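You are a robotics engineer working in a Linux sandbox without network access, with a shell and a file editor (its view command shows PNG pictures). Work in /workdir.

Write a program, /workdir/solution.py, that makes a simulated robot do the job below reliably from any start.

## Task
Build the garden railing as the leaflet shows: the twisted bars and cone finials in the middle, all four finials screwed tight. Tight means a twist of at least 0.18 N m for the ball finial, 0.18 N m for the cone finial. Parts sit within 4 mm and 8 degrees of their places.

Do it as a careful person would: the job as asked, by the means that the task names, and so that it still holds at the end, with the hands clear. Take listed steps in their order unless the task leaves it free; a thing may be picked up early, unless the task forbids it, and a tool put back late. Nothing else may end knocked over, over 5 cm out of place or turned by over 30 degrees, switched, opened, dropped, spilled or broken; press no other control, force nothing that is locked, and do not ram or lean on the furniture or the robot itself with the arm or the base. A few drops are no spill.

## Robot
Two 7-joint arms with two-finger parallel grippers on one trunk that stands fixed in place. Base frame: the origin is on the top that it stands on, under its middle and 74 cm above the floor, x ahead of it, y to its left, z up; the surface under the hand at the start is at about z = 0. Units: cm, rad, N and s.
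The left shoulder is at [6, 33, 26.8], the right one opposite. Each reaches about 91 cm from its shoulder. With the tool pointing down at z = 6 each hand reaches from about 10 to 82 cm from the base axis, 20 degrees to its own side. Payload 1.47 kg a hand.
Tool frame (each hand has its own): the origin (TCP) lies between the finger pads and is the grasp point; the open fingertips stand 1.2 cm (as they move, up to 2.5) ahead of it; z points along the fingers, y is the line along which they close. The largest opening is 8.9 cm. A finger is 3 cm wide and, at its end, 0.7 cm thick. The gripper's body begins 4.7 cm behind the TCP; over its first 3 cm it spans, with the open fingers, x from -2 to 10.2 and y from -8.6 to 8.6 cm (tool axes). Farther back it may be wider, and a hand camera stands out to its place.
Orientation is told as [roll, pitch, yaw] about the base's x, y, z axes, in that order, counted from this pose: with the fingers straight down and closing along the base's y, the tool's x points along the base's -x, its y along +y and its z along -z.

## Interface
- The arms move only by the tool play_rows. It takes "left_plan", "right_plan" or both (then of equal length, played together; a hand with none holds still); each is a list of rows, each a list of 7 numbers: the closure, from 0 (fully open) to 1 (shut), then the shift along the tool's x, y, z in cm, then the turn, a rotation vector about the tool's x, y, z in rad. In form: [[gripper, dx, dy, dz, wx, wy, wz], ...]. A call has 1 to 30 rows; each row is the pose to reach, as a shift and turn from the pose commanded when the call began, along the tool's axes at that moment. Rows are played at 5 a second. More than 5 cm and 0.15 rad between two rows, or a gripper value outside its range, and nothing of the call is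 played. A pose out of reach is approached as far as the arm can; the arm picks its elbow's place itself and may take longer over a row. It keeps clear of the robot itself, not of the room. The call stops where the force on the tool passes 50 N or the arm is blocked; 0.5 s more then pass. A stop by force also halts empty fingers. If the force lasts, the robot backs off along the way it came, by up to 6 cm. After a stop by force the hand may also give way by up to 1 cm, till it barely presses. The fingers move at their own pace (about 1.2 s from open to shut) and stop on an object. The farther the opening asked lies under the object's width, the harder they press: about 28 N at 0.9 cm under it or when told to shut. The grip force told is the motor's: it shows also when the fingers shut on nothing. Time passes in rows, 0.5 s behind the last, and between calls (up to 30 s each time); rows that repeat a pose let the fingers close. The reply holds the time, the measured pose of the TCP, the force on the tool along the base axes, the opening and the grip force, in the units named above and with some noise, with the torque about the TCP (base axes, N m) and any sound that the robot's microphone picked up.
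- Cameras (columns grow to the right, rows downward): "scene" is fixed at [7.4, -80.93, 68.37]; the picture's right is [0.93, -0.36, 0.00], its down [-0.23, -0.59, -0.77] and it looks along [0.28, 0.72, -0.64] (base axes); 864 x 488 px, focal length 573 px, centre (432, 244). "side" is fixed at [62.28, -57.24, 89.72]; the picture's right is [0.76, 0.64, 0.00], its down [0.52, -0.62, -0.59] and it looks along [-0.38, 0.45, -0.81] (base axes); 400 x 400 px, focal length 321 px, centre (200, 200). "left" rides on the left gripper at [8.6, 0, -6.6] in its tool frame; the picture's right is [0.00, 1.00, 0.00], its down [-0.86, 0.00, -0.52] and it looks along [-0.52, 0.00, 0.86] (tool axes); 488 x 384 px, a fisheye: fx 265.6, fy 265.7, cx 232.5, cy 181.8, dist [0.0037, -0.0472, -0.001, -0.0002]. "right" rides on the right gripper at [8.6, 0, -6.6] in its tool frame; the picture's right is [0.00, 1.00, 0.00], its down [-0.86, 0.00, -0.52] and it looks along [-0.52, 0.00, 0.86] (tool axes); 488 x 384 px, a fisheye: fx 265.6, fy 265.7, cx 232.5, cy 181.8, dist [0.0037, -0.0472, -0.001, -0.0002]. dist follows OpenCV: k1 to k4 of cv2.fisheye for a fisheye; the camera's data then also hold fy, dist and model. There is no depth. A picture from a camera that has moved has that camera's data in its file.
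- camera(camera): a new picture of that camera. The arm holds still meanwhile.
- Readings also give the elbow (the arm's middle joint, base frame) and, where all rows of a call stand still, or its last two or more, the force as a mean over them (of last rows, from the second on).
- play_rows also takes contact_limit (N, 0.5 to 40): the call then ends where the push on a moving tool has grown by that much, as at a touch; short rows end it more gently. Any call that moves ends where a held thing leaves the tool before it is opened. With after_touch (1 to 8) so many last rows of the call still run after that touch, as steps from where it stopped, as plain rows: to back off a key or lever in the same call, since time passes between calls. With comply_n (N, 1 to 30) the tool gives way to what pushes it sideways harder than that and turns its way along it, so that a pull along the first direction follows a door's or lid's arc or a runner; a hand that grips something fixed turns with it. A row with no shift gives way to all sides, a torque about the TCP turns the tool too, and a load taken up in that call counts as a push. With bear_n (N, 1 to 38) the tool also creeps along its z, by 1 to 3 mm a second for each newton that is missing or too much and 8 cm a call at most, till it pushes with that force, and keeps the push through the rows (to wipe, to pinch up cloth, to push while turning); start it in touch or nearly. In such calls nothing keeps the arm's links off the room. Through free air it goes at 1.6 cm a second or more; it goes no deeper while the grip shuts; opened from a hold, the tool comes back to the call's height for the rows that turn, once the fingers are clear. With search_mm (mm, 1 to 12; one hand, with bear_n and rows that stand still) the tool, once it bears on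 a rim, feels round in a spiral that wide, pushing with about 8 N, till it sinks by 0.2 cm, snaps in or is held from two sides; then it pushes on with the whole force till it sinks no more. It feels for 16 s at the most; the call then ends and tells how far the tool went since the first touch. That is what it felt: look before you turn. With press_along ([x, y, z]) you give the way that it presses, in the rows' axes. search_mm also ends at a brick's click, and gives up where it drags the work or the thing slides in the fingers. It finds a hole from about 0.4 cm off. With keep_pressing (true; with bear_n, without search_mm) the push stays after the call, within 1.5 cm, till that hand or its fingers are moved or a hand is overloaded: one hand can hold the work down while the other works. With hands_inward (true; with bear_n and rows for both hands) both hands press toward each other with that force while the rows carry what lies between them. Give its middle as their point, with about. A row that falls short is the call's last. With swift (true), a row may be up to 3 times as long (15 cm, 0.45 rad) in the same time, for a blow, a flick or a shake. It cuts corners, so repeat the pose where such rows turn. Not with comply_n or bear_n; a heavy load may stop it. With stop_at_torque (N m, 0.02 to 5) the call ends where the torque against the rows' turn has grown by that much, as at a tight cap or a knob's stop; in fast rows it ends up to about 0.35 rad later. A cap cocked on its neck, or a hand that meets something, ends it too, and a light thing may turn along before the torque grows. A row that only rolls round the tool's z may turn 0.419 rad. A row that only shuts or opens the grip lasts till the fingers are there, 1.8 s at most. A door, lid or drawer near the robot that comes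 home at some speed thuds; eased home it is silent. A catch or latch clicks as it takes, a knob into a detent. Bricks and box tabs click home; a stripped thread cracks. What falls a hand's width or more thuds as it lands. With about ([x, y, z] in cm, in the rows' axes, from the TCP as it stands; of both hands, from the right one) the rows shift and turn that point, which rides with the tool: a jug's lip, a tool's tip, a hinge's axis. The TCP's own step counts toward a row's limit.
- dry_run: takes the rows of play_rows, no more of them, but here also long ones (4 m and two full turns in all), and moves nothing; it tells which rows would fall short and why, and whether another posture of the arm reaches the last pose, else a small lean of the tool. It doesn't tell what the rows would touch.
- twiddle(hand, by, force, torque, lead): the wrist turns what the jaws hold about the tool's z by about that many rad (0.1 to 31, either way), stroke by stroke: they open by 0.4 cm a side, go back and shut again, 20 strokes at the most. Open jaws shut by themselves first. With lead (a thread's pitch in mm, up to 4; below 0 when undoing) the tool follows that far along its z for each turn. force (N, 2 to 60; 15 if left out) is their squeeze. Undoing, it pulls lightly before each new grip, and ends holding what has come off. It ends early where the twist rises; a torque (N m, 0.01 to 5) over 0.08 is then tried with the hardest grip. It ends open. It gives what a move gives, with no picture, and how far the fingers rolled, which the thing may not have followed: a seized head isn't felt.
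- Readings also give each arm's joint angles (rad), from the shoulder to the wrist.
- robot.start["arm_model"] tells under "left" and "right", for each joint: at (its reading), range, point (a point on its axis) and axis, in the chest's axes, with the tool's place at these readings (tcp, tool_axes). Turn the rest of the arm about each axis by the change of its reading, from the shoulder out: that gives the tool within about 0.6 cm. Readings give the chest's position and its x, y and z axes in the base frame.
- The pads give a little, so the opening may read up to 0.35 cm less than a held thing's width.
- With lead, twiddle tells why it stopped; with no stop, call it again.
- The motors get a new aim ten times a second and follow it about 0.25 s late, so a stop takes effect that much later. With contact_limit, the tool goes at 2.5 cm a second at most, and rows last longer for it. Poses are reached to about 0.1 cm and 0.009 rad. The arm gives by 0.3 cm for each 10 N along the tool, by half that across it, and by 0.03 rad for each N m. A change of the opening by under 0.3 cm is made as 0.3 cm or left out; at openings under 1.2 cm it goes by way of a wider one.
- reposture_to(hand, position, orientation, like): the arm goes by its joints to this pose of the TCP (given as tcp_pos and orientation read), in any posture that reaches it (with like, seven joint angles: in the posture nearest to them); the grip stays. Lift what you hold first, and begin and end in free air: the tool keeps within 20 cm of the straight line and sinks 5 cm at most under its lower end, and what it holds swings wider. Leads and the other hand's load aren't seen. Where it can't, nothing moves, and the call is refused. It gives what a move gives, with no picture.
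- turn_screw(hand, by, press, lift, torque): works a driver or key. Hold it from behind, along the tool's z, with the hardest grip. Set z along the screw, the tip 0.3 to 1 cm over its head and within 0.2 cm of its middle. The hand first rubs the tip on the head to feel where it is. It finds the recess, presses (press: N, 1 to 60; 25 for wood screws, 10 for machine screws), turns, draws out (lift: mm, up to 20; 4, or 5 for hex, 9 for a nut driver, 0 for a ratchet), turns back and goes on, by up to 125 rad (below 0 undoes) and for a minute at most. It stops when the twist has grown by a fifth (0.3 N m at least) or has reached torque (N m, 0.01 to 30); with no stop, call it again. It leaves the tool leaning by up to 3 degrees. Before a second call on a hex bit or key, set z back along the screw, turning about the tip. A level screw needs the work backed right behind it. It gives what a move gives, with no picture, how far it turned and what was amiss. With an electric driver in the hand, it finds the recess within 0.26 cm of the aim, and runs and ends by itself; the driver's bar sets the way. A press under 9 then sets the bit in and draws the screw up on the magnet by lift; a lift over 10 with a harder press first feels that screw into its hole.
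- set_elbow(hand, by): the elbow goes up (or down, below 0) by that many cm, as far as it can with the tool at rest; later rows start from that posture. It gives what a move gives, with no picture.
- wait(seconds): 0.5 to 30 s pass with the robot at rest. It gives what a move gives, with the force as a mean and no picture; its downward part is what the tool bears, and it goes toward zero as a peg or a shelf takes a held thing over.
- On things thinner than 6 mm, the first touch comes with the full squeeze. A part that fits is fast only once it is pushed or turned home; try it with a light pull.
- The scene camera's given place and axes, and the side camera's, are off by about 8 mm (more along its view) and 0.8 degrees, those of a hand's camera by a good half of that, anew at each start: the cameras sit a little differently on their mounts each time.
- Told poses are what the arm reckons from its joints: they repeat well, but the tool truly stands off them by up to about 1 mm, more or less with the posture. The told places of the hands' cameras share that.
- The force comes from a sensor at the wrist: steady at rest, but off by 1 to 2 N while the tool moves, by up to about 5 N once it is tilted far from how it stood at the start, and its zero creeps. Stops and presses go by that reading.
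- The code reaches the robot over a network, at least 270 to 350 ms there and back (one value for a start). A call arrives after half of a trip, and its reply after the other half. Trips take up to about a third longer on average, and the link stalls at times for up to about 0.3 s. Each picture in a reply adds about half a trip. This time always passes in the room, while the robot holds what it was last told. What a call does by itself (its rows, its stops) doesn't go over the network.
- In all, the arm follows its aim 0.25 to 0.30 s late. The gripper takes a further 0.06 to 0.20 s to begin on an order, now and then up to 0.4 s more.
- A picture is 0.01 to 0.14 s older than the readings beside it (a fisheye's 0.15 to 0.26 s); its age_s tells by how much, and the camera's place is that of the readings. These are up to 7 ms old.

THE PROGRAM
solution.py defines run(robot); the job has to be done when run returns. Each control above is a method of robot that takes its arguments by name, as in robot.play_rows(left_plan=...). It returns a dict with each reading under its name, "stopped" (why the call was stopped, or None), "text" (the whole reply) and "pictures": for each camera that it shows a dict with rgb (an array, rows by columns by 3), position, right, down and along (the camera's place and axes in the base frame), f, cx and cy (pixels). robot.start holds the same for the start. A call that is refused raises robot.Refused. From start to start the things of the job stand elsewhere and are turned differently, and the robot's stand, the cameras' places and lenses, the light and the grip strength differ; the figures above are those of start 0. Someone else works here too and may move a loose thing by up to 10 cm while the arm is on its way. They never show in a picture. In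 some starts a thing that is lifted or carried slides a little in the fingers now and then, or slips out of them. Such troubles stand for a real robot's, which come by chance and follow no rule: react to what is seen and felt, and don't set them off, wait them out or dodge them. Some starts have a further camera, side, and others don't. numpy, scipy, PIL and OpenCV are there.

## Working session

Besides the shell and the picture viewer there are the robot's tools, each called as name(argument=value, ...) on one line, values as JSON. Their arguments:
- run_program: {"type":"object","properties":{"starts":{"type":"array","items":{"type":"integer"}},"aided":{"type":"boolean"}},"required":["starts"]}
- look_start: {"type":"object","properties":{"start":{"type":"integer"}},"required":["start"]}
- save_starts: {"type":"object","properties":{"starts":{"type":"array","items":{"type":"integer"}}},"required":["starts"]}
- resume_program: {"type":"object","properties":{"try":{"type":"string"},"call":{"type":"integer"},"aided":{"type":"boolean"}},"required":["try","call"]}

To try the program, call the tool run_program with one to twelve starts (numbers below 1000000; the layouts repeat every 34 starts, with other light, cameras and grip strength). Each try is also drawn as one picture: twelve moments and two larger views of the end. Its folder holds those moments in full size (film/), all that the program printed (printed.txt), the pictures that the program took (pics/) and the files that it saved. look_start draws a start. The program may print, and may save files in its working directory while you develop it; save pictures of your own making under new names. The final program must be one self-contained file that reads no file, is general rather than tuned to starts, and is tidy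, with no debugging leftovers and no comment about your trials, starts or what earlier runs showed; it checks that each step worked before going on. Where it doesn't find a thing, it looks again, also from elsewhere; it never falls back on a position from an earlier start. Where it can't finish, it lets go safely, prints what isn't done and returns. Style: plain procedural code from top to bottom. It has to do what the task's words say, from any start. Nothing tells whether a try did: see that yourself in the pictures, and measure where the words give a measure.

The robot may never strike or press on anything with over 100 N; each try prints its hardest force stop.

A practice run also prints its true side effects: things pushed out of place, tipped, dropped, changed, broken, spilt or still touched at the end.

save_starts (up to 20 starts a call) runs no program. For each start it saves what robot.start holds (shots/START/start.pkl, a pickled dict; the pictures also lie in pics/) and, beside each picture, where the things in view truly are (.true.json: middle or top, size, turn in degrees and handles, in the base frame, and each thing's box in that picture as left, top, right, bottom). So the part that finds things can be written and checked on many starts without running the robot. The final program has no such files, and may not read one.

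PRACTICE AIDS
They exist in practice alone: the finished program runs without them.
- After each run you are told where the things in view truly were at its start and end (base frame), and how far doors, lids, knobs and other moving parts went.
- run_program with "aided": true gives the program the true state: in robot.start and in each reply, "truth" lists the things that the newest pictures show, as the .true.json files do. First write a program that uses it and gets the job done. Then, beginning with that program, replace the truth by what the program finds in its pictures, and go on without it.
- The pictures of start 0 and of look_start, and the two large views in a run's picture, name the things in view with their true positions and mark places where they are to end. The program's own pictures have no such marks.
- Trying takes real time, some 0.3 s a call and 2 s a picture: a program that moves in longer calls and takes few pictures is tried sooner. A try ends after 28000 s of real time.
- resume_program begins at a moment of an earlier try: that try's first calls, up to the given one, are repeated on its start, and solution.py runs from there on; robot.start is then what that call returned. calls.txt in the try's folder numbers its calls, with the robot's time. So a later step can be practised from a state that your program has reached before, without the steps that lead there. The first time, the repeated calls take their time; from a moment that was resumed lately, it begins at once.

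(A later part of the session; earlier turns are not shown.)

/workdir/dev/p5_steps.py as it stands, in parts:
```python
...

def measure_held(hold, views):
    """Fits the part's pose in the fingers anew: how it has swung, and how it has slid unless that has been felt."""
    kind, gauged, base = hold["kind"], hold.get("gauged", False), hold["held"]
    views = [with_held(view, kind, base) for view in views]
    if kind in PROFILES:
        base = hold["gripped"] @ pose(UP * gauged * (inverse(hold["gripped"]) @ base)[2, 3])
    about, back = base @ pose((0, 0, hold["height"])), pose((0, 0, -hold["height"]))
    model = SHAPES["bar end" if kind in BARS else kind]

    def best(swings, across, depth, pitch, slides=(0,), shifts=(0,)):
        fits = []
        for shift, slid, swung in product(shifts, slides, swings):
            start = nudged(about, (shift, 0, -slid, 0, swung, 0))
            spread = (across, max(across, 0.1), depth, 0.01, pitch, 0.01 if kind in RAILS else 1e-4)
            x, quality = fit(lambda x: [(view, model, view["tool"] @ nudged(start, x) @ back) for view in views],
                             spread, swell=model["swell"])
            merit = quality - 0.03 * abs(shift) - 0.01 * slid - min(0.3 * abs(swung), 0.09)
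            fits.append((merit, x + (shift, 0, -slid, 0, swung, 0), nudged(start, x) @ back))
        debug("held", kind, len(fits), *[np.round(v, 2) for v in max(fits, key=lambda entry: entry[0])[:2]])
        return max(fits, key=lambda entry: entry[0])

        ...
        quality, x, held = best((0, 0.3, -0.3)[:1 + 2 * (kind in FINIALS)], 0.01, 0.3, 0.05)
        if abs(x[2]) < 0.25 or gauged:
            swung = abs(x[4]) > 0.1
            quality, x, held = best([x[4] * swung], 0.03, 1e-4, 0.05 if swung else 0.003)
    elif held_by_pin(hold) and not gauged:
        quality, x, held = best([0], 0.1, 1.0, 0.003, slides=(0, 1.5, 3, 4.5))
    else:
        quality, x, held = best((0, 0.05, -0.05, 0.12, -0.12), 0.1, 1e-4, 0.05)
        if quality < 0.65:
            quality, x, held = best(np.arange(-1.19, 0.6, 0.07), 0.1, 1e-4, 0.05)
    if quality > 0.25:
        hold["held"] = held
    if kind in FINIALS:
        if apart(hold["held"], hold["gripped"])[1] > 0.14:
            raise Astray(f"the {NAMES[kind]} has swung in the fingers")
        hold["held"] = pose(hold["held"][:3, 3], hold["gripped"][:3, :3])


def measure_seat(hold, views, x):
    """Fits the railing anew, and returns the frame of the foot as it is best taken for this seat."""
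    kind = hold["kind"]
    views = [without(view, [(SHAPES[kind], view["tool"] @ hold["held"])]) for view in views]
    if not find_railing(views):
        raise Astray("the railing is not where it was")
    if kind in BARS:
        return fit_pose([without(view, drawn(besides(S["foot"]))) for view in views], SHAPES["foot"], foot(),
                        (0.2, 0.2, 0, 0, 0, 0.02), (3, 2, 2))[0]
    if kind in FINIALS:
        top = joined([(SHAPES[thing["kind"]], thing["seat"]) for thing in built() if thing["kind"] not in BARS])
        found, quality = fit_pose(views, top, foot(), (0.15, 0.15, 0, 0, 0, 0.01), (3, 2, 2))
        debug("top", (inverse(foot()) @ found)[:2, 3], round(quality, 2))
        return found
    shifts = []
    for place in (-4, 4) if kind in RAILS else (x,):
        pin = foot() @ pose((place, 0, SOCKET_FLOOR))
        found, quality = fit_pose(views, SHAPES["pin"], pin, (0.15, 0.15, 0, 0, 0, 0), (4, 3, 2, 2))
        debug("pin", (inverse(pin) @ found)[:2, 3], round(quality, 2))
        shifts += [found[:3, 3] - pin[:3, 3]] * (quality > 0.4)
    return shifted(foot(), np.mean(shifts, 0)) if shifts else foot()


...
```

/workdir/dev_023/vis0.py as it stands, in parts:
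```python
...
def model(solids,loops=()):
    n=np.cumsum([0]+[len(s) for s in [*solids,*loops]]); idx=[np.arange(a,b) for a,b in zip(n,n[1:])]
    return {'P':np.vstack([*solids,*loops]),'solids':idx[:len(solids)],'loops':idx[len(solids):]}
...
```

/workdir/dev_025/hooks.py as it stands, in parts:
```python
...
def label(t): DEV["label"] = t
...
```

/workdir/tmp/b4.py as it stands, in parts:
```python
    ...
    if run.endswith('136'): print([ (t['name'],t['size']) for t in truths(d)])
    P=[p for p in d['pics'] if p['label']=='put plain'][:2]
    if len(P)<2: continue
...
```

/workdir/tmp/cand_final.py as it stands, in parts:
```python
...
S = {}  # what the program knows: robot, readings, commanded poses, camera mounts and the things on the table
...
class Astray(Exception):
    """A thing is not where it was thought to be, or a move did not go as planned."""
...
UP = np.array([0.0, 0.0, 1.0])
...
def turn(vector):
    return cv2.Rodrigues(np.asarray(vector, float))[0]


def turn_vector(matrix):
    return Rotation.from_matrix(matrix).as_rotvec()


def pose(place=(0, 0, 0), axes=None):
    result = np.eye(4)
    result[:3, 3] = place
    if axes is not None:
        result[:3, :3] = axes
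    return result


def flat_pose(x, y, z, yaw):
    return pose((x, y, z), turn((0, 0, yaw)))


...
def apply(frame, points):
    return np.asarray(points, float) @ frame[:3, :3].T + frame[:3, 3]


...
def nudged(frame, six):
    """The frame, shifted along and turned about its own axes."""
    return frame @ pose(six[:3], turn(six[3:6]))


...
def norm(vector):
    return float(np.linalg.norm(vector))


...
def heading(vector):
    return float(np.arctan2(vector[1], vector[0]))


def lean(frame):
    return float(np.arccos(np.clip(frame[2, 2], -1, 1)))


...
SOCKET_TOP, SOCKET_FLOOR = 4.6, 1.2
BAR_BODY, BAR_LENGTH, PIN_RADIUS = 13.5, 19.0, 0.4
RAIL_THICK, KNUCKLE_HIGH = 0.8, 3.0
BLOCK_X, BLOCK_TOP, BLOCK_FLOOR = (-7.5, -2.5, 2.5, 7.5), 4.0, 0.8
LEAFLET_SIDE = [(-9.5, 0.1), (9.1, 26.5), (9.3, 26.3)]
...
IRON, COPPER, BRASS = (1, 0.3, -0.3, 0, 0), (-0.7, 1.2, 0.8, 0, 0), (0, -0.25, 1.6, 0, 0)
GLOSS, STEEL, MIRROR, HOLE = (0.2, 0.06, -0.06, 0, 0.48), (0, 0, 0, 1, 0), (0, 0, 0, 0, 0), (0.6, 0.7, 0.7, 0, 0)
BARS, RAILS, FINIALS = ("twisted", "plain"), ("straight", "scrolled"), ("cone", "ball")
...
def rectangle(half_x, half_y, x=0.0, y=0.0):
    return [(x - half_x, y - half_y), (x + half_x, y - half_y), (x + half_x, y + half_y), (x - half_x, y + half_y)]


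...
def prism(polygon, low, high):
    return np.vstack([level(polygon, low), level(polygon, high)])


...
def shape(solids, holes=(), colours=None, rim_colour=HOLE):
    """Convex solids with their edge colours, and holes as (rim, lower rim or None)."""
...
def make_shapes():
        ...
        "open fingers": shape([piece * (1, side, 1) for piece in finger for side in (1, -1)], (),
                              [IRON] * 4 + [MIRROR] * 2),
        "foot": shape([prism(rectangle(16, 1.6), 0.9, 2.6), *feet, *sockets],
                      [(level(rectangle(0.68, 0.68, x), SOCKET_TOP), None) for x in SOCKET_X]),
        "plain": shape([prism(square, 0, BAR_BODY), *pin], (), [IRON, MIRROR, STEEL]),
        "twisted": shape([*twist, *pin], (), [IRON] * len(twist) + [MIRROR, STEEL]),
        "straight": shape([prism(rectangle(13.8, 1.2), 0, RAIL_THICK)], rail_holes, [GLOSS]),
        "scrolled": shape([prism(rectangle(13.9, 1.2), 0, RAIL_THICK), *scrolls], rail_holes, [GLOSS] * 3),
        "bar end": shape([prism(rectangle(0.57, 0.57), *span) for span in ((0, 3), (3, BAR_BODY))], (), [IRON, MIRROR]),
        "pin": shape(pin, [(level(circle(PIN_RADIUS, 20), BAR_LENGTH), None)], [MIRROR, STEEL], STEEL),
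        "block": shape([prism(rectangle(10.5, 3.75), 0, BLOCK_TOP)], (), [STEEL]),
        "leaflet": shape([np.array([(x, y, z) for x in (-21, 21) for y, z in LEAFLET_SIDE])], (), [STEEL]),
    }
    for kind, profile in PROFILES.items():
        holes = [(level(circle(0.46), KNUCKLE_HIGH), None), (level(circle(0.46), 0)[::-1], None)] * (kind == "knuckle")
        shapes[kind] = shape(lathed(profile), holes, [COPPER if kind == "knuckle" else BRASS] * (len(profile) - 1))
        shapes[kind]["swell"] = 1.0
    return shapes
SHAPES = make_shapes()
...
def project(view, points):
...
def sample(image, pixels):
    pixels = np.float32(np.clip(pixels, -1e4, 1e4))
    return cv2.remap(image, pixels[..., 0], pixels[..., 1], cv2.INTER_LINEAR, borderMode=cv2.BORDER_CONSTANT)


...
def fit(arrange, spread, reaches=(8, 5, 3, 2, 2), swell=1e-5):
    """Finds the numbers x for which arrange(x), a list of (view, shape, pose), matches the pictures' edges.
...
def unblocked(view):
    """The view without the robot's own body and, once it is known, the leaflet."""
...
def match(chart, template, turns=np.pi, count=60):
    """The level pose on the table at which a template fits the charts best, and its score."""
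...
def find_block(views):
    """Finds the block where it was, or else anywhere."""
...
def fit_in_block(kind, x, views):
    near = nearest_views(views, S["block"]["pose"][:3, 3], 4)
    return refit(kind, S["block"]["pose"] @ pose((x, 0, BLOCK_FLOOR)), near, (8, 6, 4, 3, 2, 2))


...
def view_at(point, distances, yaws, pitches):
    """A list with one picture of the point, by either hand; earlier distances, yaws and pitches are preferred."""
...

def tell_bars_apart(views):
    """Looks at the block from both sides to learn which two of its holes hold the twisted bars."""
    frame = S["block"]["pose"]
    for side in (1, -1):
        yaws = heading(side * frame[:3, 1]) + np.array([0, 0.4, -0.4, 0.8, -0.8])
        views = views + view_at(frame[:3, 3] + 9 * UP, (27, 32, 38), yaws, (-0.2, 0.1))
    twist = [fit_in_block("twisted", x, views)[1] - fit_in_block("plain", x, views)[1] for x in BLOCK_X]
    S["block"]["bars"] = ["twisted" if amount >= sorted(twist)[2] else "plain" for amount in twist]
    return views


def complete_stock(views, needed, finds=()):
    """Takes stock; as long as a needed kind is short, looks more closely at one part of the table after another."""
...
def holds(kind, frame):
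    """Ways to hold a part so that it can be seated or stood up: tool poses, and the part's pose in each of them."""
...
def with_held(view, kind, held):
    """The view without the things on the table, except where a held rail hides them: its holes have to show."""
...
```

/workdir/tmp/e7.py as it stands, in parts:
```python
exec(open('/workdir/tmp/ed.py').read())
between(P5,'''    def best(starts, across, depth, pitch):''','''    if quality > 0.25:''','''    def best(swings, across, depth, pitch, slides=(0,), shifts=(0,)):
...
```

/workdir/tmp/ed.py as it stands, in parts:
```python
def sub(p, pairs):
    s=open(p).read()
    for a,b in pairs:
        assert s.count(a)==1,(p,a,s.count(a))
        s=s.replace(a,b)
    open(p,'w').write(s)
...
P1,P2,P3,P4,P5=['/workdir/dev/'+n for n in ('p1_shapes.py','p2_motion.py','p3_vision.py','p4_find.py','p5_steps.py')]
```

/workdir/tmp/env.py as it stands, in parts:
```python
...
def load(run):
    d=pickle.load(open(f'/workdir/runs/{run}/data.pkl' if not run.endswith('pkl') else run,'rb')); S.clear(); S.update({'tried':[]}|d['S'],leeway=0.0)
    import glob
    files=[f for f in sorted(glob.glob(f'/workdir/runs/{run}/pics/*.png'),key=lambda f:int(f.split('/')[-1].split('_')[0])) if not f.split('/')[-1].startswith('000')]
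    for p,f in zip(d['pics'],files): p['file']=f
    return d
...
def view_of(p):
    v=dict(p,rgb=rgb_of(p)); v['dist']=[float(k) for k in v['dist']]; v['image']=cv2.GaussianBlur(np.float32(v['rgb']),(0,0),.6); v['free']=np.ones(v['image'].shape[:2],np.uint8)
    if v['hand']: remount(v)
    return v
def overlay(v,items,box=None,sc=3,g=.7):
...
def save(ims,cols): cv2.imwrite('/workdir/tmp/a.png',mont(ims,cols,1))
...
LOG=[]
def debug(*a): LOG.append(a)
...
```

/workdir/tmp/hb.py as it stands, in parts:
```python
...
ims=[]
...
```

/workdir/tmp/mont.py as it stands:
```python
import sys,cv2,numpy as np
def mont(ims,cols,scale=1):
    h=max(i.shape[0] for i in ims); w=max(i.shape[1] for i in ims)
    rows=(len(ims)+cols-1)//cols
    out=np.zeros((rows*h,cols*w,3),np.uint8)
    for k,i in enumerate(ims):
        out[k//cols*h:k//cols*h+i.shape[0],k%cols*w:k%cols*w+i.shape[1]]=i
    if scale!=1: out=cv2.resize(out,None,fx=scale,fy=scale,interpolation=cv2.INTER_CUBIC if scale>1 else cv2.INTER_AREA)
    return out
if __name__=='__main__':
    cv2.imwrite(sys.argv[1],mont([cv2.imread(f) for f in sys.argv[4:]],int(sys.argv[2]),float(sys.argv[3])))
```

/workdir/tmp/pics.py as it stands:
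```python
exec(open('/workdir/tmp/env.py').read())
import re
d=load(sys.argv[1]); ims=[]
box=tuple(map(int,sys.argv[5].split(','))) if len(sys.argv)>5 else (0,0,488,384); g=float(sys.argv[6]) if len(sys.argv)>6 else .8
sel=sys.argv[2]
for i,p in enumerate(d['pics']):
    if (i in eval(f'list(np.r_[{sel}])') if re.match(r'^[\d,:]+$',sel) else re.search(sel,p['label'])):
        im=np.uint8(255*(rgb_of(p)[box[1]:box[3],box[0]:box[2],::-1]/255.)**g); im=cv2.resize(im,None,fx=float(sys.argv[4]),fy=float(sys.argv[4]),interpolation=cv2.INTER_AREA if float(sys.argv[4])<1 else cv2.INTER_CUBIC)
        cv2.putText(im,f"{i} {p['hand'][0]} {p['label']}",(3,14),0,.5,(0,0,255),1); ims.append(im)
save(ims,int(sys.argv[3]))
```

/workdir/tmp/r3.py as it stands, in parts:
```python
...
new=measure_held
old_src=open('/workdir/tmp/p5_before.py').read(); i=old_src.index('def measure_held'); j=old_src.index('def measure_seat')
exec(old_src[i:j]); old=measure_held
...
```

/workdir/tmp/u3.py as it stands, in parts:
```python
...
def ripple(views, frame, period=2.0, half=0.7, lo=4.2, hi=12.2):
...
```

```bash
cd /workdir; python3 tmp/pics.py 025_start418 "97,99,100,107" 2 1.6
```

```text
(no output)
```

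View /workdir/tmp/a.png

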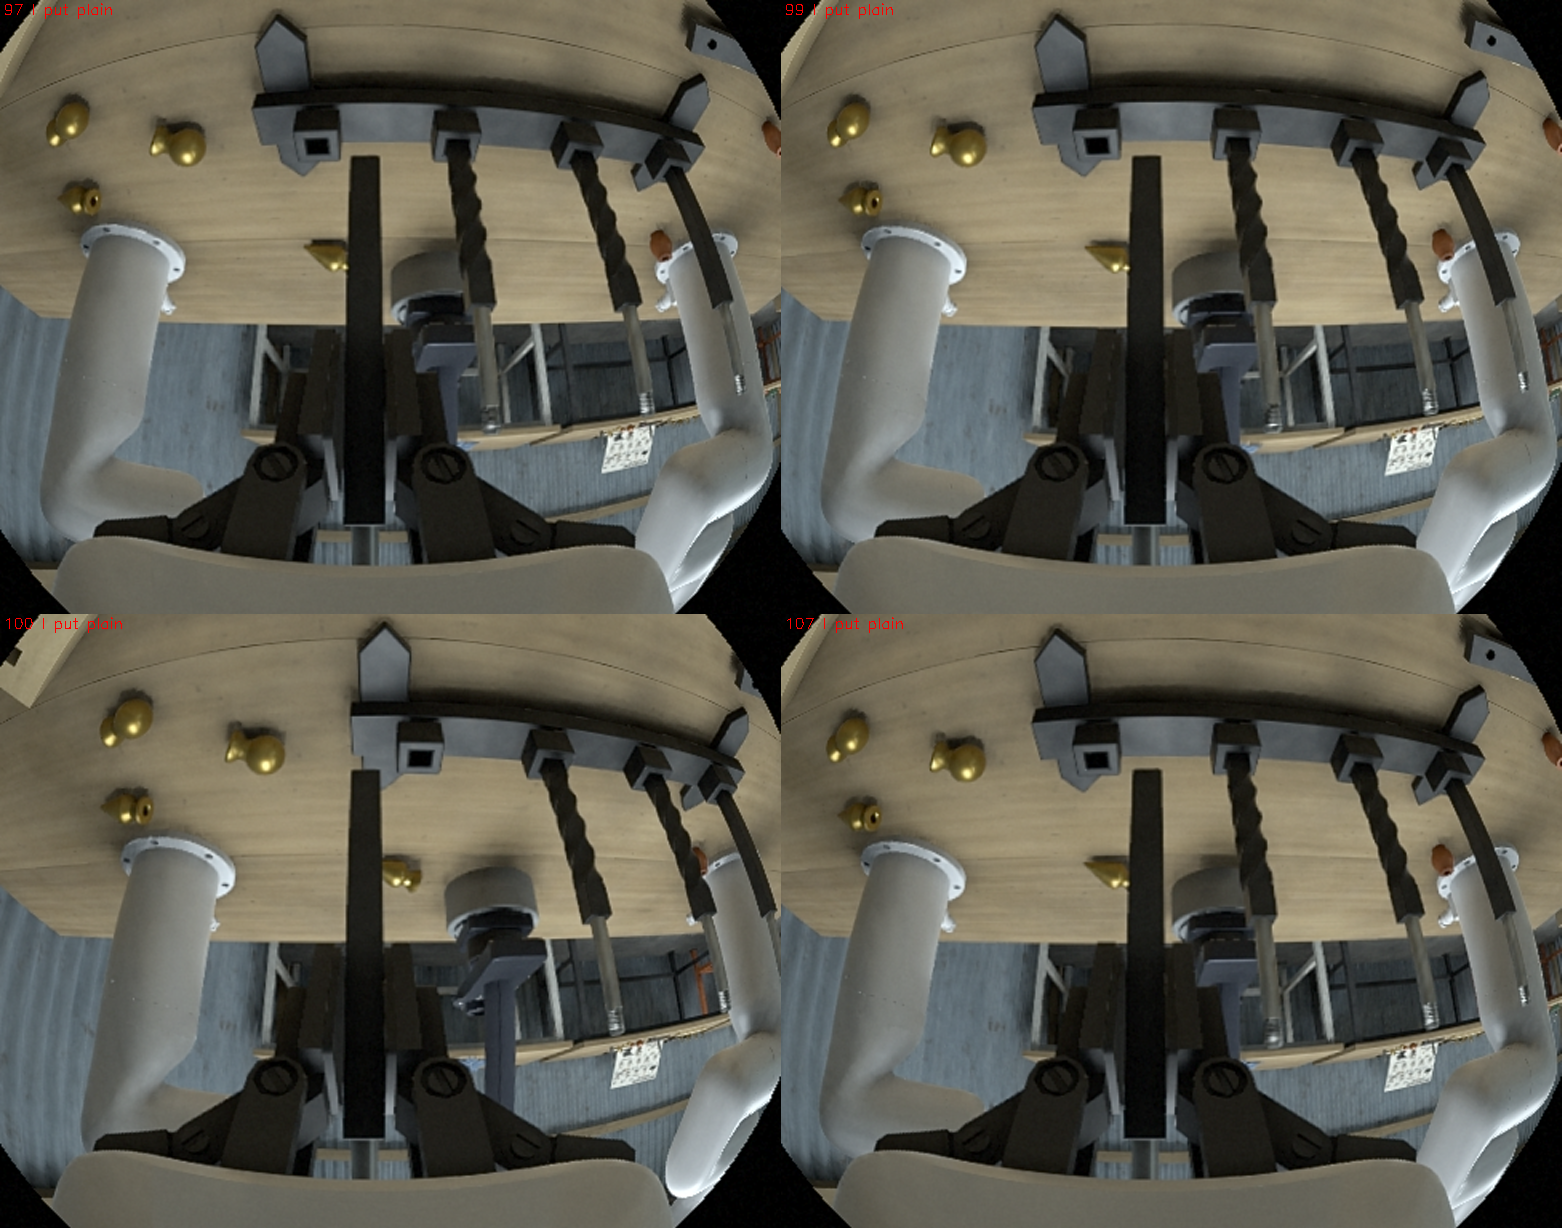

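```bash
cd /workdir; cat tmp/hb.py | head -40; cat > tmp/u5.py <<'EOF'
exec(open('/workdir/tmp/env.py').read())
d=load('025_start418')
V=[view_of(d['pics'][i]) for i in (99,100)]
S['things']=[t for t in S['things'] if not (t['kind']=='plain' and t.get('seat') is not None and t['seat'][0,3]>11)]
# true held: bar upright at tool
tool=V[0]['tool']
way=[w for w in holds('plain',flat_pose(0,0,.6,0)@pose(axes=turn((0,np.pi/2,0))))][0]
base=way['helds'][0]; print(np.round(tool@base,2))
views=[with_held(v,'plain',base) for v in V]
about,back=base@pose((0,0,10)),pose((0,0,-10)); model=SHAPES['bar end']; ims=[]
for swung in (0,.05,-.05,.12,-.12):
    start=nudged(about,(0,0,0,0,swung,0))
    x,q=fit(lambda x:[(v,model,v['tool']@nudged(start,x)@back) for v in views],(.1,.1,1e-4,.01,.05,1e-4),swell=model['swell'])
    print(swung,x.round(3),round(q,2))
    for v in views:
        im=overlay(v,[(model,v['tool']@nudged(start,x)@back)],(190,70,270,150),4); 
        m=cv2.resize(v['free'][70:150,190:270],None,fx=4,fy=4,interpolation=0); im[m==0,2]=140; ims.append(im)
save(ims[::2]+ims[1::2],5)
EOF
python3 tmp/u5.py
```

```text
exec(open('/workdir/tmp/env.py').read())
d=load('019_start242')
frame=pose((0,0,.75),turn((0,np.pi/2,0)))
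H=[h for h in holds('twisted',frame)][1]; held=H['helds'][0]; print(held.round(2))
about,back=held@pose((0,0,H['height'])),pose((0,0,-H['height']))
ims=[]
for i in (190,191):
    p=d['pics'][i]; S['mount'][p['hand']]=p['mount']; v=view_of(p)
    for sw in np.arange(-.5,.51,.1):
        f=v['tool']@nudged(about,(0,0,0,0,sw,0))@back
        print(i,round(sw,2),project(v,apply(f,[(0.6,0,0),(-.6,0,0)])).round(0).tolist())
    break
[[-1.   -0.   -0.01 27.54]
 [ 0.   -1.    0.    6.97]
 [-0.01  0.    1.    9.97]
 [ 0.    0.    0.    1.  ]]
0 [-0.003 -0.011  0.    -0.002 -0.005  0.   ] 0.86
0.05 [-0.005 -0.01   0.     0.     0.007  0.   ] 0.89
-0.05 [-0.022 -0.009  0.    -0.002  0.043  0.   ] 0.92
0.12 [ 0.017 -0.004  0.    -0.    -0.036  0.   ] 0.9
-0.12 [-0.051 -0.014  0.    -0.002  0.109  0.   ] 0.85
```

View /workdir/tmp/a.png

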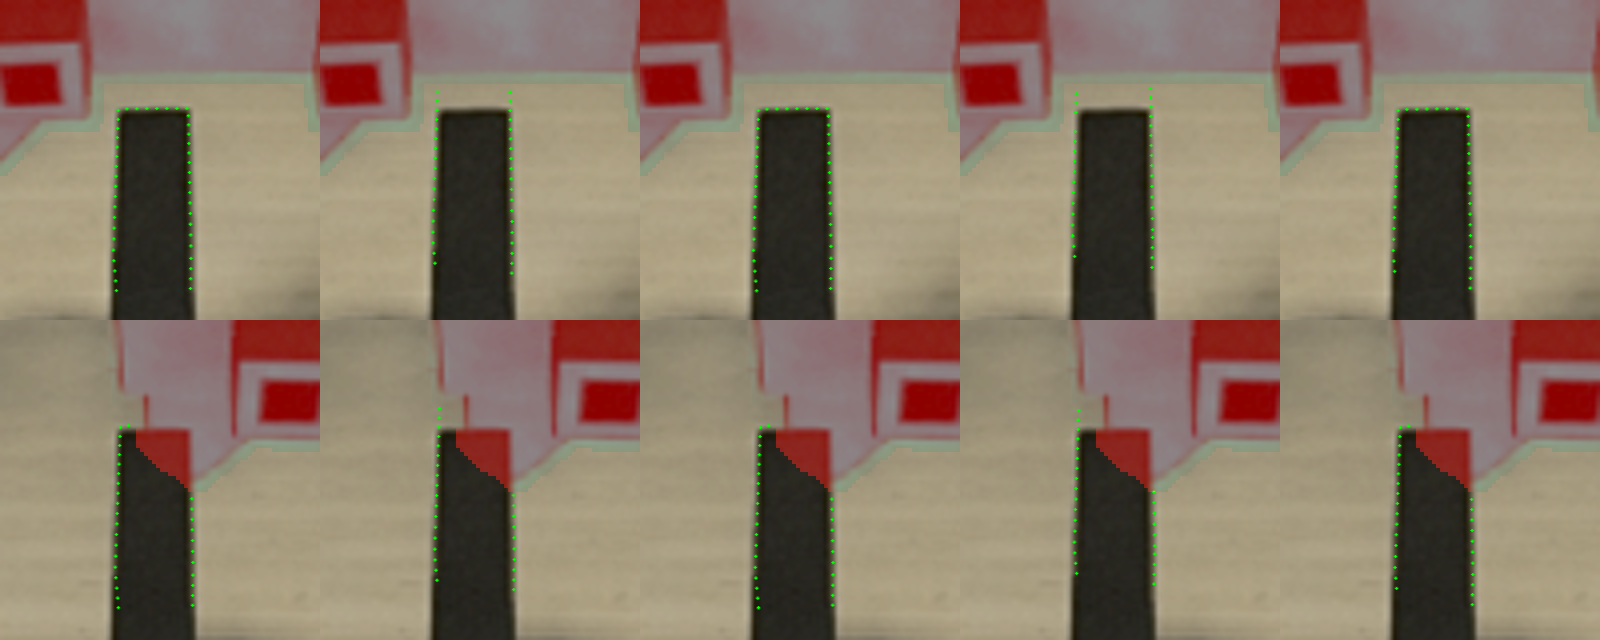

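```bash
cd /workdir; python3 - <<'EOF'
import glob,re
n=0
for f in sorted(glob.glob('runs/02[0-5]*/log.txt')):
    for l in open(f):
        m=re.match(r'\[(\d+) p(\d+)\] held (plain|twisted) (\d+) ([\d.-]+) \[(.*)\]',l)
        if m:
            n+=1; x=list(map(float,m[6].split()))
            if abs(x[4])>0.025 or float(m[5])<0.72: print(f[5:-8],l.strip())
print(n)
EOF
```

```text
020_start260 [421 p40] held twisted 4 0.71 [-0.02  0.03  0.11  0.    0.    0.  ]
020_start260 [532 p44] held twisted 4 0.65 [-0.02 -0.05 -0.16 -0.    0.    0.  ]
020_start260 [556 p46] held twisted 5 0.62 [-0.   -0.02  0.   -0.    0.    0.  ]
020_start260 [556 p46] held twisted 26 0.62 [-0.   -0.02  0.   -0.    0.    0.  ]
020_start260 [648 p48] held twisted 4 0.55 [-0.01 -0.    0.07  0.    0.    0.  ]
020_start260 [672 p50] held twisted 5 0.62 [ 0.  0.  0.  0. -0. -0.]
020_start260 [672 p50] held twisted 26 0.62 [ 0.02  0.01  0.    0.   -0.    0.  ]
020_start260 [766 p52] held twisted 4 0.57 [-0.02 -0.03 -0.2  -0.    0.    0.  ]
020_start260 [790 p54] held twisted 5 0.55 [-0.    0.01  0.    0.   -0.   -0.  ]
020_start260 [790 p54] held twisted 26 0.6 [0.02 0.01 0.   0.   0.   0.  ]
020_start260 [971 p65] held twisted 5 0.85 [ 0.01  0.01  0.   -0.   -0.04  0.  ]
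020_start265 [409 p45] held plain 5 0.95 [ 0.01 -0.04  0.   -0.    0.03 -0.  ]
020_start265 [549 p51] held plain 5 0.94 [ 0.01 -0.    0.    0.   -0.03 -0.  ]
020_start268 [782 p58] held plain 5 0.85 [ 0.01 -0.    0.    0.   -0.03  0.  ]
020_start268 [1206 p108] held plain 5 0.71 [-0.01  0.02 -0.    0.    0.13  0.  ]
020_start268 [1219 p110] held plain 5 0.97 [ 0.06 -0.03  0.   -0.   -0.12  0.  ]
020_start268 [1572 p122] held plain 5 0.97 [ 0.01 -0.    0.   -0.    0.03  0.  ]
020_start268 [1715 p128] held plain 5 0.95 [ 0.01 -0.    0.    0.    0.03  0.  ]
021_start277 [310 p40] held twisted 5 0.94 [ 0.01  0.    0.   -0.   -0.04 -0.  ]
023_start351 [415 p45] held plain 5 0.71 [ 0.   -0.    0.    0.   -0.02  0.  ]
023_start355 [503 p55] held plain 5 1.0 [ 0.02  0.01  0.   -0.   -0.05  0.  ]
025_start410 [420 p53] held twisted 5 0.79 [0.01 0.03 0.   0.   0.08 0.  ]
025_start410 [453 p55] held twisted 5 0.75 [-0.01  0.    0.    0.   -0.09  0.  ]
025_start411 [735 p77] held plain 5 0.48 [-0.02  0.01 -0.    0.    0.05 -0.  ]
025_start411 [735 p77] held plain 26 0.48 [-0.02  0.01 -0.    0.    0.05 -0.  ]
025_start411 [752 p79] held plain 5 0.95 [ 0.01 -0.03  0.   -0.   -0.04  0.  ]
025_start414 [423 p47] held twisted 5 0.65 [ 0.02  0.01  0.    0.   -0.01  0.  ]
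025_start414 [605 p66] held plain 5 0.79 [0.01 0.03 0.   0.   0.09 0.  ]
025_start414 [618 p68] held plain 5 0.95 [ 0.02 -0.06  0.   -0.   -0.07  0.  ]
025_start414 [789 p85] held plain 5 0.7 [-0.02 -0.03 -0.   -0.   -0.    0.  ]
025_start414 [803 p87] held plain 5 0.75 [ 0.01  0.01  0.   -0.    0.1   0.  ]
025_start414 [826 p89] held plain 5 0.78 [ 0.01  0.04  0.   -0.   -0.09  0.  ]
025_start415 [760 p78] held plain 5 0.92 [ 0.01  0.    0.   -0.   -0.03  0.  ]
025_start416 [763 p80] held plain 5 0.93 [-0.01  0.03  0.    0.    0.06  0.  ]
025_start416 [782 p82] held plain 5 0.95 [ 0.02 -0.06  0.   -0.   -0.06  0.  ]
025_start418 [945 p101] held plain 5 0.86 [0.01 0.01 0.   0.   0.09 0.  ]
025_start418 [1035 p103] held plain 5 0.76 [ 0.01  0.02  0.   -0.   -0.09  0.  ]
025_start418 [1059 p105] held plain 5 0.86 [-0.    0.02  0.   -0.    0.05  0.  ]
025_start418 [1149 p107] held plain 5 0.77 [ 0.02 -0.    0.   -0.   -0.06  0.  ]
025_start418 [1173 p109] held plain 5 0.84 [0.01 0.01 0.   0.   0.11 0.  ]
025_start418 [1263 p111] held plain 5 0.91 [ 0.02  0.    0.   -0.   -0.08  0.  ]
025_start419 [894 p93] held plain 5 0.97 [ 0.02 -0.01  0.    0.   -0.05 -0.  ]
463
```

```bash
cd /workdir; for r in 411 415; do echo == $r; grep -n "held\|gauge\|\] in \|hop\|TRUE\|PLAN" runs/025_start$r/log.txt | awk '/PLAN twisted 4.0/{f=1} /PLAN plain/{f=0} f' | cut -c1-170; done; sed -n 321,362p dev/p5_steps.py
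```

```text
== 411
89:[265 p34] PLAN twisted 4.0 left 6.7 0   [43.831 17.657  0.8  ] 0.0
91:[276 p35]    TRUE twisted bar [43.9, 17.8, 10.3] [0.8, 19.8] -96.0 0
98:[343 p43] in place plain 0.33
99:[343 p43] in place plain 0.3
100:[343 p43] in place straight 0.81
101:[343 p43] in place scrolled 0.82
102:[343 p43] in place knuckle 0.78
103:[343 p43] in place knuckle 0.82
104:[343 p43] in place knuckle 0.82
105:[343 p43] in place knuckle 0.8
106:[343 p43] in place ball 0.66
107:[343 p43] in place ball 0.65
108:[343 p43] in place cone 0.58
109:[343 p43] in place cone 0.68
122:[360 p45] PLAN twisted 4.0 left 4.1 0.0 stop rough [50.286 34.266  0.75 ] 1.57
125:[375 p47]    TRUE twisted bar [45.5, 42.7, 0.7] [0.0, 1.5] 32.0 90
139:[407 p49] PLAN twisted 4.0 left 6.5 0   [65.875 37.904  0.75 ] 1.57
142:[429 p51]    TRUE twisted bar [56.4, 38.0, 0.7] [-0.2, 1.6] 90.0 90
144:[439 p52] held twisted 5 0.9 [ 0.   -0.02  0.   -0.   -0.01 -0.  ]
146:[458 p54] held twisted 5 0.93 [-0.   -0.01  0.    0.   -0.01 -0.  ]
150:[470 p54] gauge 0.02 [ 0.7  1.  -2.3]
151:[481 p56] held twisted 5 0.92 [-0. -0.  0.  0. -0. -0.]
155:[492 p56]    TRUE twisted bar [18.9, -8.7, 10.7] [1.2, 20.2] 94.0 0
156:[492 p56] in -0.01 [27.02, -10.18, 18.66] [-0.002, -0.548, 1.644] F [0.9, 1.0, -4.1] gap 1.2
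157:[494 p56] hop [-0.025  0.05 ]
160:[501 p56]    TRUE twisted bar [18.9, -8.7, 10.7] [1.2, 20.2] 94.0 0
161:[501 p56] in -0.00 [26.93, -10.31, 18.66] [-0.002, -0.55, 1.644] F [1.0, 1.0, -2.2] gap 1.2
162:[502 p56] hop [0.05  0.075]
165:[509 p56]    TRUE twisted bar [18.9, -8.7, 10.7] [1.2, 20.2] 94.0 0
166:[509 p56] in -0.01 [26.87, -10.25, 18.66] [-0.002, -0.549, 1.645] F [1.0, 1.3, -2.1] gap 1.2
167:[510 p56] hop [-0.1  -0.05]
170:[517 p56]    TRUE twisted bar [18.9, -8.7, 10.7] [1.2, 20.2] 94.0 0
171:[517 p56] in 0.01 [27.0, -10.35, 18.68] [-0.002, -0.548, 1.644] F [1.1, 1.2, -2.5] gap 1.2
172:[519 p56] hop [0.1   0.025]
174:[527 p56]    TRUE twisted bar [26.9, -8.1, 13.3] [3.8, 22.8] 94.0 0
175:[527 p56] in -0.80 [26.97, -10.11, 17.86] [-0.002, -0.55, 1.644] F [0.9, 1.4, -4.3] gap 1.2
180:[536 p57]    TRUE twisted bar [26.9, -8.1, 10.7] [1.2, 20.2] 94.0 0
== 415
88:[310 p35] PLAN twisted 4.0 right 6.1 0   [41.059 13.74   0.8  ] 0.0
90:[324 p36]    TRUE twisted bar [41.1, 13.7, 10.3] [0.8, 19.8] -123.0 0
97:[382 p44] in place plain 0.22
98:[382 p44] in place plain 0.3
99:[382 p44] in place straight 0.79
100:[382 p44] in place scrolled 0.77
101:[382 p44] in place knuckle 0.83
102:[382 p44] in place knuckle 0.73
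103:[382 p44] in place knuckle 0.82
104:[382 p44] in place knuckle 0.69
105:[382 p44] in place ball 0.67
106:[382 p44] in place cone 0.64
107:[382 p44] in place cone 0.65
108:[382 p44] in place ball 0.66
120:[399 p46] PLAN twisted 4.0 right 5.1 0.5   [42.039 -1.7    0.75 ] 1.57
124:[416 p48]    TRUE twisted bar [42.2, -11.2, 0.7] [0.0, 1.5] -179.0 90
126:[426 p49] held twisted 5 0.74 [ 0.    0.01  0.    0.   -0.01  0.  ]
127:[440 p51] held twisted 5 0.95 [-0.   -0.03  0.   -0.    0.    0.  ]
131:[452 p51] gauge 0.07 [2.1 0.6 0.6]
132:[467 p53] held twisted 5 0.98 [-0.01 -0.   -0.   -0.   -0.01  0.  ]
136:[480 p53]    TRUE twisted bar [22.4, -31.0, 10.7] [1.2, 20.2] -4.0 0
137:[480 p53] in 0.00 [25.33, -23.06, 18.54] [0.005, -0.714, 3.069] F [1.8, 0.4, 0.7] gap 1.22
138:[481 p53] hop [ 0.075 -0.025]
141:[488 p53]    TRUE twisted bar [22.4, -31.0, 10.7] [1.2, 20.2] -4.0 0
142:[488 p53] in -0.01 [25.25, -23.04, 18.53] [0.002, -0.712, 3.07] F [2.2, 0.8, 0.2] gap 1.22
143:[489 p53] hop [-0.075 -0.025]
146:[496 p53]    TRUE twisted bar [22.4, -31.0, 10.7] [1.2, 20.2] -4.0 0
147:[496 p53] in 0.01 [25.4, -23.09, 18.56] [0.002, -0.71, 3.07] F [2.2, 0.8, 0.7] gap 1.22
148:[497 p53] hop [-0.05 -0.1 ]
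151:[504 p53]    TRUE twisted bar [22.4, -31.0, 10.7] [1.2, 20.2] -4.0 0
152:[504 p53] in -0.01 [25.33, -22.95, 18.54] [0.002, -0.709, 3.079] F [2.2, 0.8, 0.3] gap 1.22
153:[505 p53] hop [0.125 0.05 ]
156:[512 p53]    TRUE twisted bar [22.4, -31.0, 10.7] [1.2, 20.2] -4.0 0
157:[512 p53] in 0.04 [25.11, -23.23, 18.6] [0.003, -0.705, 3.068] F [1.9, 0.8, -0.8] gap 1.22
158:[514 p53] hop [0.175 0.   ]
160:[522 p53]    TRUE twisted bar [23.0, -22.9, 13.2] [3.6, 22.7] 176.0 0
161:[522 p53] in -0.81 [25.15, -22.97, 17.74] [0.012, -0.71, 3.072] F [2.2, 0.5, -1.0] gap 1.22
166:[531 p54]    TRUE twisted bar [23.0, -23.0, 10.7] [1.2, 20.2] 176.0 0
def take(thing, plan):
    """Grips the thing and lifts it. Returns the hold, or None if it has to be planned anew."""
    hand, kind = plan["hand"], thing["kind"]
    employ(hand)
    set_gap(hand, plan["open"])
    option = go(plan["takes"])
    if option is None:
        return None
    label("take " + kind)
    own = inverse(thing["pose"]) @ option["path"][-1]
    for k in range(2):
        if slide(hand, approach(thing["pose"] @ own)[k], contact_limit=8):
            blame(option)
            raise Astray(f"something is in the way to the {NAMES[kind]}")
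        if not (k and kind in BARS and not lying(thing["pose"])):
            recognise(thing, look(hand))
    tr(kind, thing["pose"][:3, 3])
    grip = off_table(thing["pose"] @ own, plan["width"])
    blocked = slide(hand, raised(grip, 0.8), step=0.5, contact_limit=5) or slide(hand, grip, step=0.2, contact_limit=4)
    narrowest, widest = (0.4, plan["open"]) if "rough" in plan else (plan["width"] - 0.45, plan["width"] + 0.45)
    if blocked and apart(tool_now(hand), grip)[0] > 0.45 or not narrowest < set_gap(hand, 0) < widest:
        say("bad grip", hand)
        blame(option)
        set_gap(hand, plan["open"])
        withdraw(hand, 3)
        raise Astray(f"the {NAMES[kind]} cannot be gripped as planned")
    say("grip", hand)
    deeper = (tool_now(hand)[2, 3] - (thing["pose"] @ own)[2, 3]) * UP
    held, stood = shifted(option["held"], -grip[:3, :3].T @ deeper), thing["pose"]
    hold = dict(plan, thing=thing, held=held, gripped=held, stood=tool_now(hand) @ held)
    hold["width"], thing["pose"], S["hold"] = gap_now(hand) if "rough" in plan else plan["width"], None, hold
    way = stood[:3, 2] if kind in BARS and not lying(stood) else UP
    slide(hand, shifted(grip, way * (5.5 + SLIP * (kind in BARS))), step=1.0)
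    check_hold()
    if kind in BARS and lying(stood) and "rough" not in plan:
        pause()
        measure_held(hold, [look(hand)])
    return hold


def check_hold():
    if gap_now(S["hold"]["hand"]) < EMPTY:
```

```bash
cd /workdir; cp dev/p5_steps.py tmp/p5_before.py; python3 - <<'EOF'
exec(open('tmp/ed.py').read())
sub(P1,[('''        "bar end": shape([prism(rectangle(0.57, 0.57), *span) for span in ((0, 3), (3, BAR_BODY))], (), [IRON, MIRROR]),
''','''        **{name: shape([prism(rectangle(0.57, 0.57), *span) for span in ((0, cut), (cut, BAR_BODY))], (),
                       [IRON, MIRROR]) for name, cut in (("bar end", 3), ("bar tip", 0.5))},
''')])
sub(P5,[('''            merit = quality - 0.03 * abs(shift) - 0.01 * slid - min(0.3 * abs(swung), 0.09)
            fits.append((merit, x + (shift, 0, -slid, 0, swung, 0), nudged(start, x) @ back))
''','''            held, doubt = nudged(start, x) @ back, 0.03 * abs(shift) + 0.01 * slid + min(0.3 * abs(swung), 0.09)
            merit = quality - doubt + (0.2 * tip_shows(views, held) if kind in BARS else 0)
            fits.append((merit, x + (shift, 0, -slid, 0, swung, 0), held))
'''),
('''def measure_held(hold, views):''','''def tip_shows(views, held):
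    """How well the very end of a held bar lies on edges; 0 where it would be hidden."""
    return fit(lambda _: [(view, SHAPES["bar tip"], view["tool"] @ held) for view in views], (), (2,), 0.5)[1]


def measure_held(hold, views):'''),
("        if quality < 0.65:\n            quality, x, held = best(np.arange(-1.19","        if quality < 0.8:\n            quality, x, held = best(np.arange(-1.19")])
sub(P4,[('''def tell_bars_apart(views):
    """Looks at the block from both sides to learn which two of its holes hold the twisted bars."""
    label("block")
    frame = S["block"]["pose"]
    for side in (1, -1):
        yaws = heading(side * frame[:3, 1]) + np.array([0, 0.4, -0.4, 0.8, -0.8])
        views = views + view_at(frame[:3, 3] + 9 * UP, (27, 32, 38), yaws, (-0.2, 0.1))
    twist = [fit_in_block("twisted", x, views)[1] - fit_in_block("plain", x, views)[1] for x in BLOCK_X]
    debug("twist", np.array(twist))
    S["block"]["bars"] = ["twisted" if amount >= sorted(twist)[2] else "plain" for amount in twist]
    return views
''','''def ripple(view, frame):
    """How strongly the picture's brightness along a bar in this pose rises and falls in step with a twist."""
    heights = np.arange(3.5, 12, 0.1)
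    window, axis = np.hanning(len(heights)), apply(frame, heights[:, None] * UP)
    across = np.cross(frame[:3, 2], view["eye"][:3, 3] - axis.mean(0))
    points = axis[:, None] + np.linspace(-0.7, 0.7, 11)[:, None] * across / norm(across)
    grey = np.log(sample(view["image"], project(view, points)).mean(2) + 10)
    wave = window * np.exp(2j * np.pi * heights / TWIST_PITCH)
    return abs(wave @ (grey - np.average(grey, 0, window))).mean() / window.sum()


def tell_bars_apart(views):
    """Looks at the block from both sides to learn which two of its holes hold the twisted bars."""
    label("block")
    middle, across, close = S["block"]["pose"][:3, 3] + 9 * UP, S["block"]["pose"][:3, 1], []
    for turns in ((0, 0.4, -0.4, 0.8, -0.8), (0.3, -0.3, 0.6, -0.6)):
        for side in (1, -1):
            close += view_at(middle, (27, 32, 38), heading(side * across) + np.array(turns), (-0.2, 0.1))
        views = views + close[-2:]
        find_block([unblocked(view) for view in views])
        frames = [fit_in_block("plain", x, views)[0] for x in BLOCK_X]
        twist = [sum(ripple(view, frame) for view in close) for frame in frames]
        debug("twist", np.array(twist) * 10)
        if sorted(twist)[2] > 1.4 * sorted(twist)[1]:
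            S["block"]["bars"] = ["twisted" if amount >= sorted(twist)[2] else "plain" for amount in twist]
            return views
    raise Astray("the twisted bars cannot be told from the plain ones")
''')])
sub(P1,[("BAR_BODY, BAR_LENGTH, PIN_RADIUS = 13.5, 19.0, 0.4\n","BAR_BODY, BAR_LENGTH, PIN_RADIUS = 13.5, 19.0, 0.4\nTWIST_PITCH = 1.8  # from one ridge of a twisted bar to the next\n")])
EOF
cat > tmp/u6.py <<'EOF'
exec(open('/workdir/tmp/env.py').read())
import glob,time
if sys.argv[2]=='old':
    s=open('tmp/p5_before.py').read(); exec(s[s.index('def measure_held'):s.index('def measure_seat')])
def held_by_pin(h): return False
bad=n=0
for f in sorted(glob.glob(sys.argv[1])):
    run=f.split('/')[1]; d=load(run); P=d['pics']; i=0
    S['things']=[t for t in S['things'] if t['pose'] is not None and t['kind'] not in BARS]
    while i<len(P)-1:
        a,b=P[i],P[i+1]
        if a['label'] in('put plain','put twisted') and b['label']==a['label'] and 1.05<a['gap']<1.4:
            kind=a['label'][4:]; V=[view_of(a),view_of(b)]
            W=holds(kind,flat_pose(0,0,.6+.15*(kind=='twisted'),0)@pose(axes=turn((0,np.pi/2,0))))+holds(kind,pose())
            w=min(W,key=lambda w:lean(a['tool']@w['helds'][0])+.01*w['cost']); base=w['helds'][0]
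            if lean(a['tool'])>0.2:
                ab=base@pose((0,0,w['height'])); res=[]
                for sw in (0,.09,-.09):
                    hold=dict(kind=kind,held=nudged(ab,(0,0,0,0,sw,0))@pose((0,0,-w['height'])),height=w['height']); measure_held(hold,V)
                    res.append(round(float(turn_vector(base[:3,:3].T@hold['held'][:3,:3])[1]),3)); q=LOG[-1][3]
                n+=1; flag=np.ptp(res)>.02; bad+=flag
                if flag or abs(res[0])>.04: print(run,i,kind,round(lean(a['tool']),2),res,q,'BAD'*int(flag))
            i+=2
        else: i+=1
print(bad,n)
EOF
(python3 tmp/u6.py 'runs/025*/data.pkl' old > tmp/o1.txt &  python3 tmp/u6.py 'runs/025*/data.pkl' new > tmp/o2.txt; wait); cat tmp/o1.txt; echo; cat tmp/o2.txt
```

```text
025_start410 51 twisted 2.28 [0.074, 0.079, 0.074] 0.74 
025_start412 82 plain 2.57 [0.022, 0.063, 0.017] 0.97 BAD
025_start414 66 plain 2.48 [-0.155, -0.043, -0.153] 0.88 BAD
025_start416 53 twisted 2.59 [-0.023, 0.041, -0.025] 0.93 BAD
025_start416 80 plain 2.5 [0.06, 0.059, 0.06] 0.74 
025_start418 99 plain 2.58 [-0.007, 0.072, 0.049] 0.87 BAD
025_start418 101 plain 2.49 [0.075, 0.075, -0.399] 0.54 BAD
025_start418 103 plain 2.58 [-0.008, 0.071, -0.013] 0.85 BAD
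025_start418 105 plain 2.53 [-0.401, 0.043, -0.402] 0.49 BAD
025_start418 107 plain 2.59 [0.074, 0.086, -0.011] 0.83 BAD
025_start418 109 plain 2.47 [-0.026, -0.042, -0.143] 0.85 BAD
025_start419 91 plain 2.57 [-0.052, -0.048, -0.056] 0.97 
025_start419 93 plain 2.62 [-0.047, -0.044, -0.052] 0.95 
9 80

025_start410 51 twisted 2.28 [0.074, 0.079, -0.013] 0.8 BAD
025_start410 53 twisted 2.2 [-0.023, 0.0, -0.049] 0.65 BAD
025_start412 82 plain 2.57 [0.019, 0.052, 0.017] 1.16 BAD
025_start414 66 plain 2.48 [-0.155, -0.062, -0.156] 1.05 BAD
025_start416 80 plain 2.5 [0.06, 0.059, 0.06] 0.9 
025_start418 101 plain 2.49 [-0.398, 0.075, -0.399] 0.68 BAD
025_start418 105 plain 2.53 [-0.401, 0.043, -0.402] 0.63 BAD
025_start418 109 plain 2.47 [-0.144, -0.152, -0.143] 1.0 
025_start419 91 plain 2.57 [-0.052, -0.048, -0.056] 1.17 
025_start419 93 plain 2.62 [-0.047, -0.044, -0.052] 1.15 
6 80
```

```bash
cd /workdir; cat > tmp/u7.py <<'EOF'
exec(open('/workdir/tmp/env.py').read())
def held_by_pin(h): return False
ims=[]
for spec in sys.argv[1:]:
    run,i=spec.split(':'); i=int(i); d=load(run); P=d['pics']
    S['things']=[t for t in S['things'] if t['pose'] is not None and t['kind'] not in BARS]
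    kind=P[i]['label'][4:]; V=[view_of(P[i]),view_of(P[i+1])]
    w=holds(kind,flat_pose(0,0,.6+.15*(kind=='twisted'),0)@pose(axes=turn((0,np.pi/2,0))))[0]
    hold=dict(kind=kind,held=w['helds'][0],height=w['height']); LOG.clear(); measure_held(hold,V); print(spec,LOG, round(lean(V[0]['tool']),2))
    for v in V:
        v=with_held(v,kind,hold['held'])
        im=overlay(v,[(SHAPES['bar end'],v['tool']@hold['held'])],(170,20,300,220),2); 
        m=cv2.resize(v['free'][20:220,170:300],None,fx=2,fy=2,interpolation=0); im[m==0,2]=im[m==0,2]//2+70; cv2.putText(im,spec[9:],(3,14),0,.5,(0,0,255),1); ims.append(im)
save(ims,6)
EOF
python3 tmp/u7.py 025_start418:101 025_start418:105 025_start410:51 025_start410:53 025_start412:82 025_start416:80 025_start414:66 025_start419:91 025_start414:85
```

```text
025_start418:101 [('held', 'plain', 5, np.float64(1.05), array([-0.  ,  0.01,  0.  , -0.  , -0.  ,  0.  ]))] 2.49
025_start418:105 [('held', 'plain', 5, np.float64(1.0), array([-0.  ,  0.01,  0.  , -0.  , -0.01,  0.  ]))] 2.53
025_start410:51 [('held', 'twisted', 5, np.float64(1.04), array([-0.07,  0.03, -0.  ,  0.  ,  0.3 ,  0.  ]))] 2.28
025_start410:53 [('held', 'twisted', 5, np.float64(0.56), array([-0.  ,  0.04, -0.  ,  0.01,  0.13, -0.  ])), ('held', 'twisted', 26, np.float64(0.76), array([-0.01,  0.03,  0.  ,  0.  ,  0.31,  0.  ]))] 2.2
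025_start412:82 [('held', 'plain', 5, np.float64(1.16), array([-0.03, -0.03,  0.  , -0.  ,  0.02,  0.  ]))] 2.57
025_start416:80 [('held', 'plain', 5, np.float64(1.15), array([-0.  , -0.03,  0.  , -0.  , -0.  ,  0.  ]))] 2.5
025_start414:66 [('held', 'plain', 5, np.float64(1.15), array([-0.01, -0.04,  0.  , -0.  ,  0.01,  0.  ]))] 2.48
025_start419:91 [('held', 'plain', 5, np.float64(1.17), array([ 0.02, -0.02,  0.  , -0.  , -0.05, -0.  ]))] 2.57
025_start414:85 [('held', 'plain', 5, np.float64(0.9), array([-0.01, -0.02,  0.  , -0.  ,  0.02,  0.  ]))] 2.57
```

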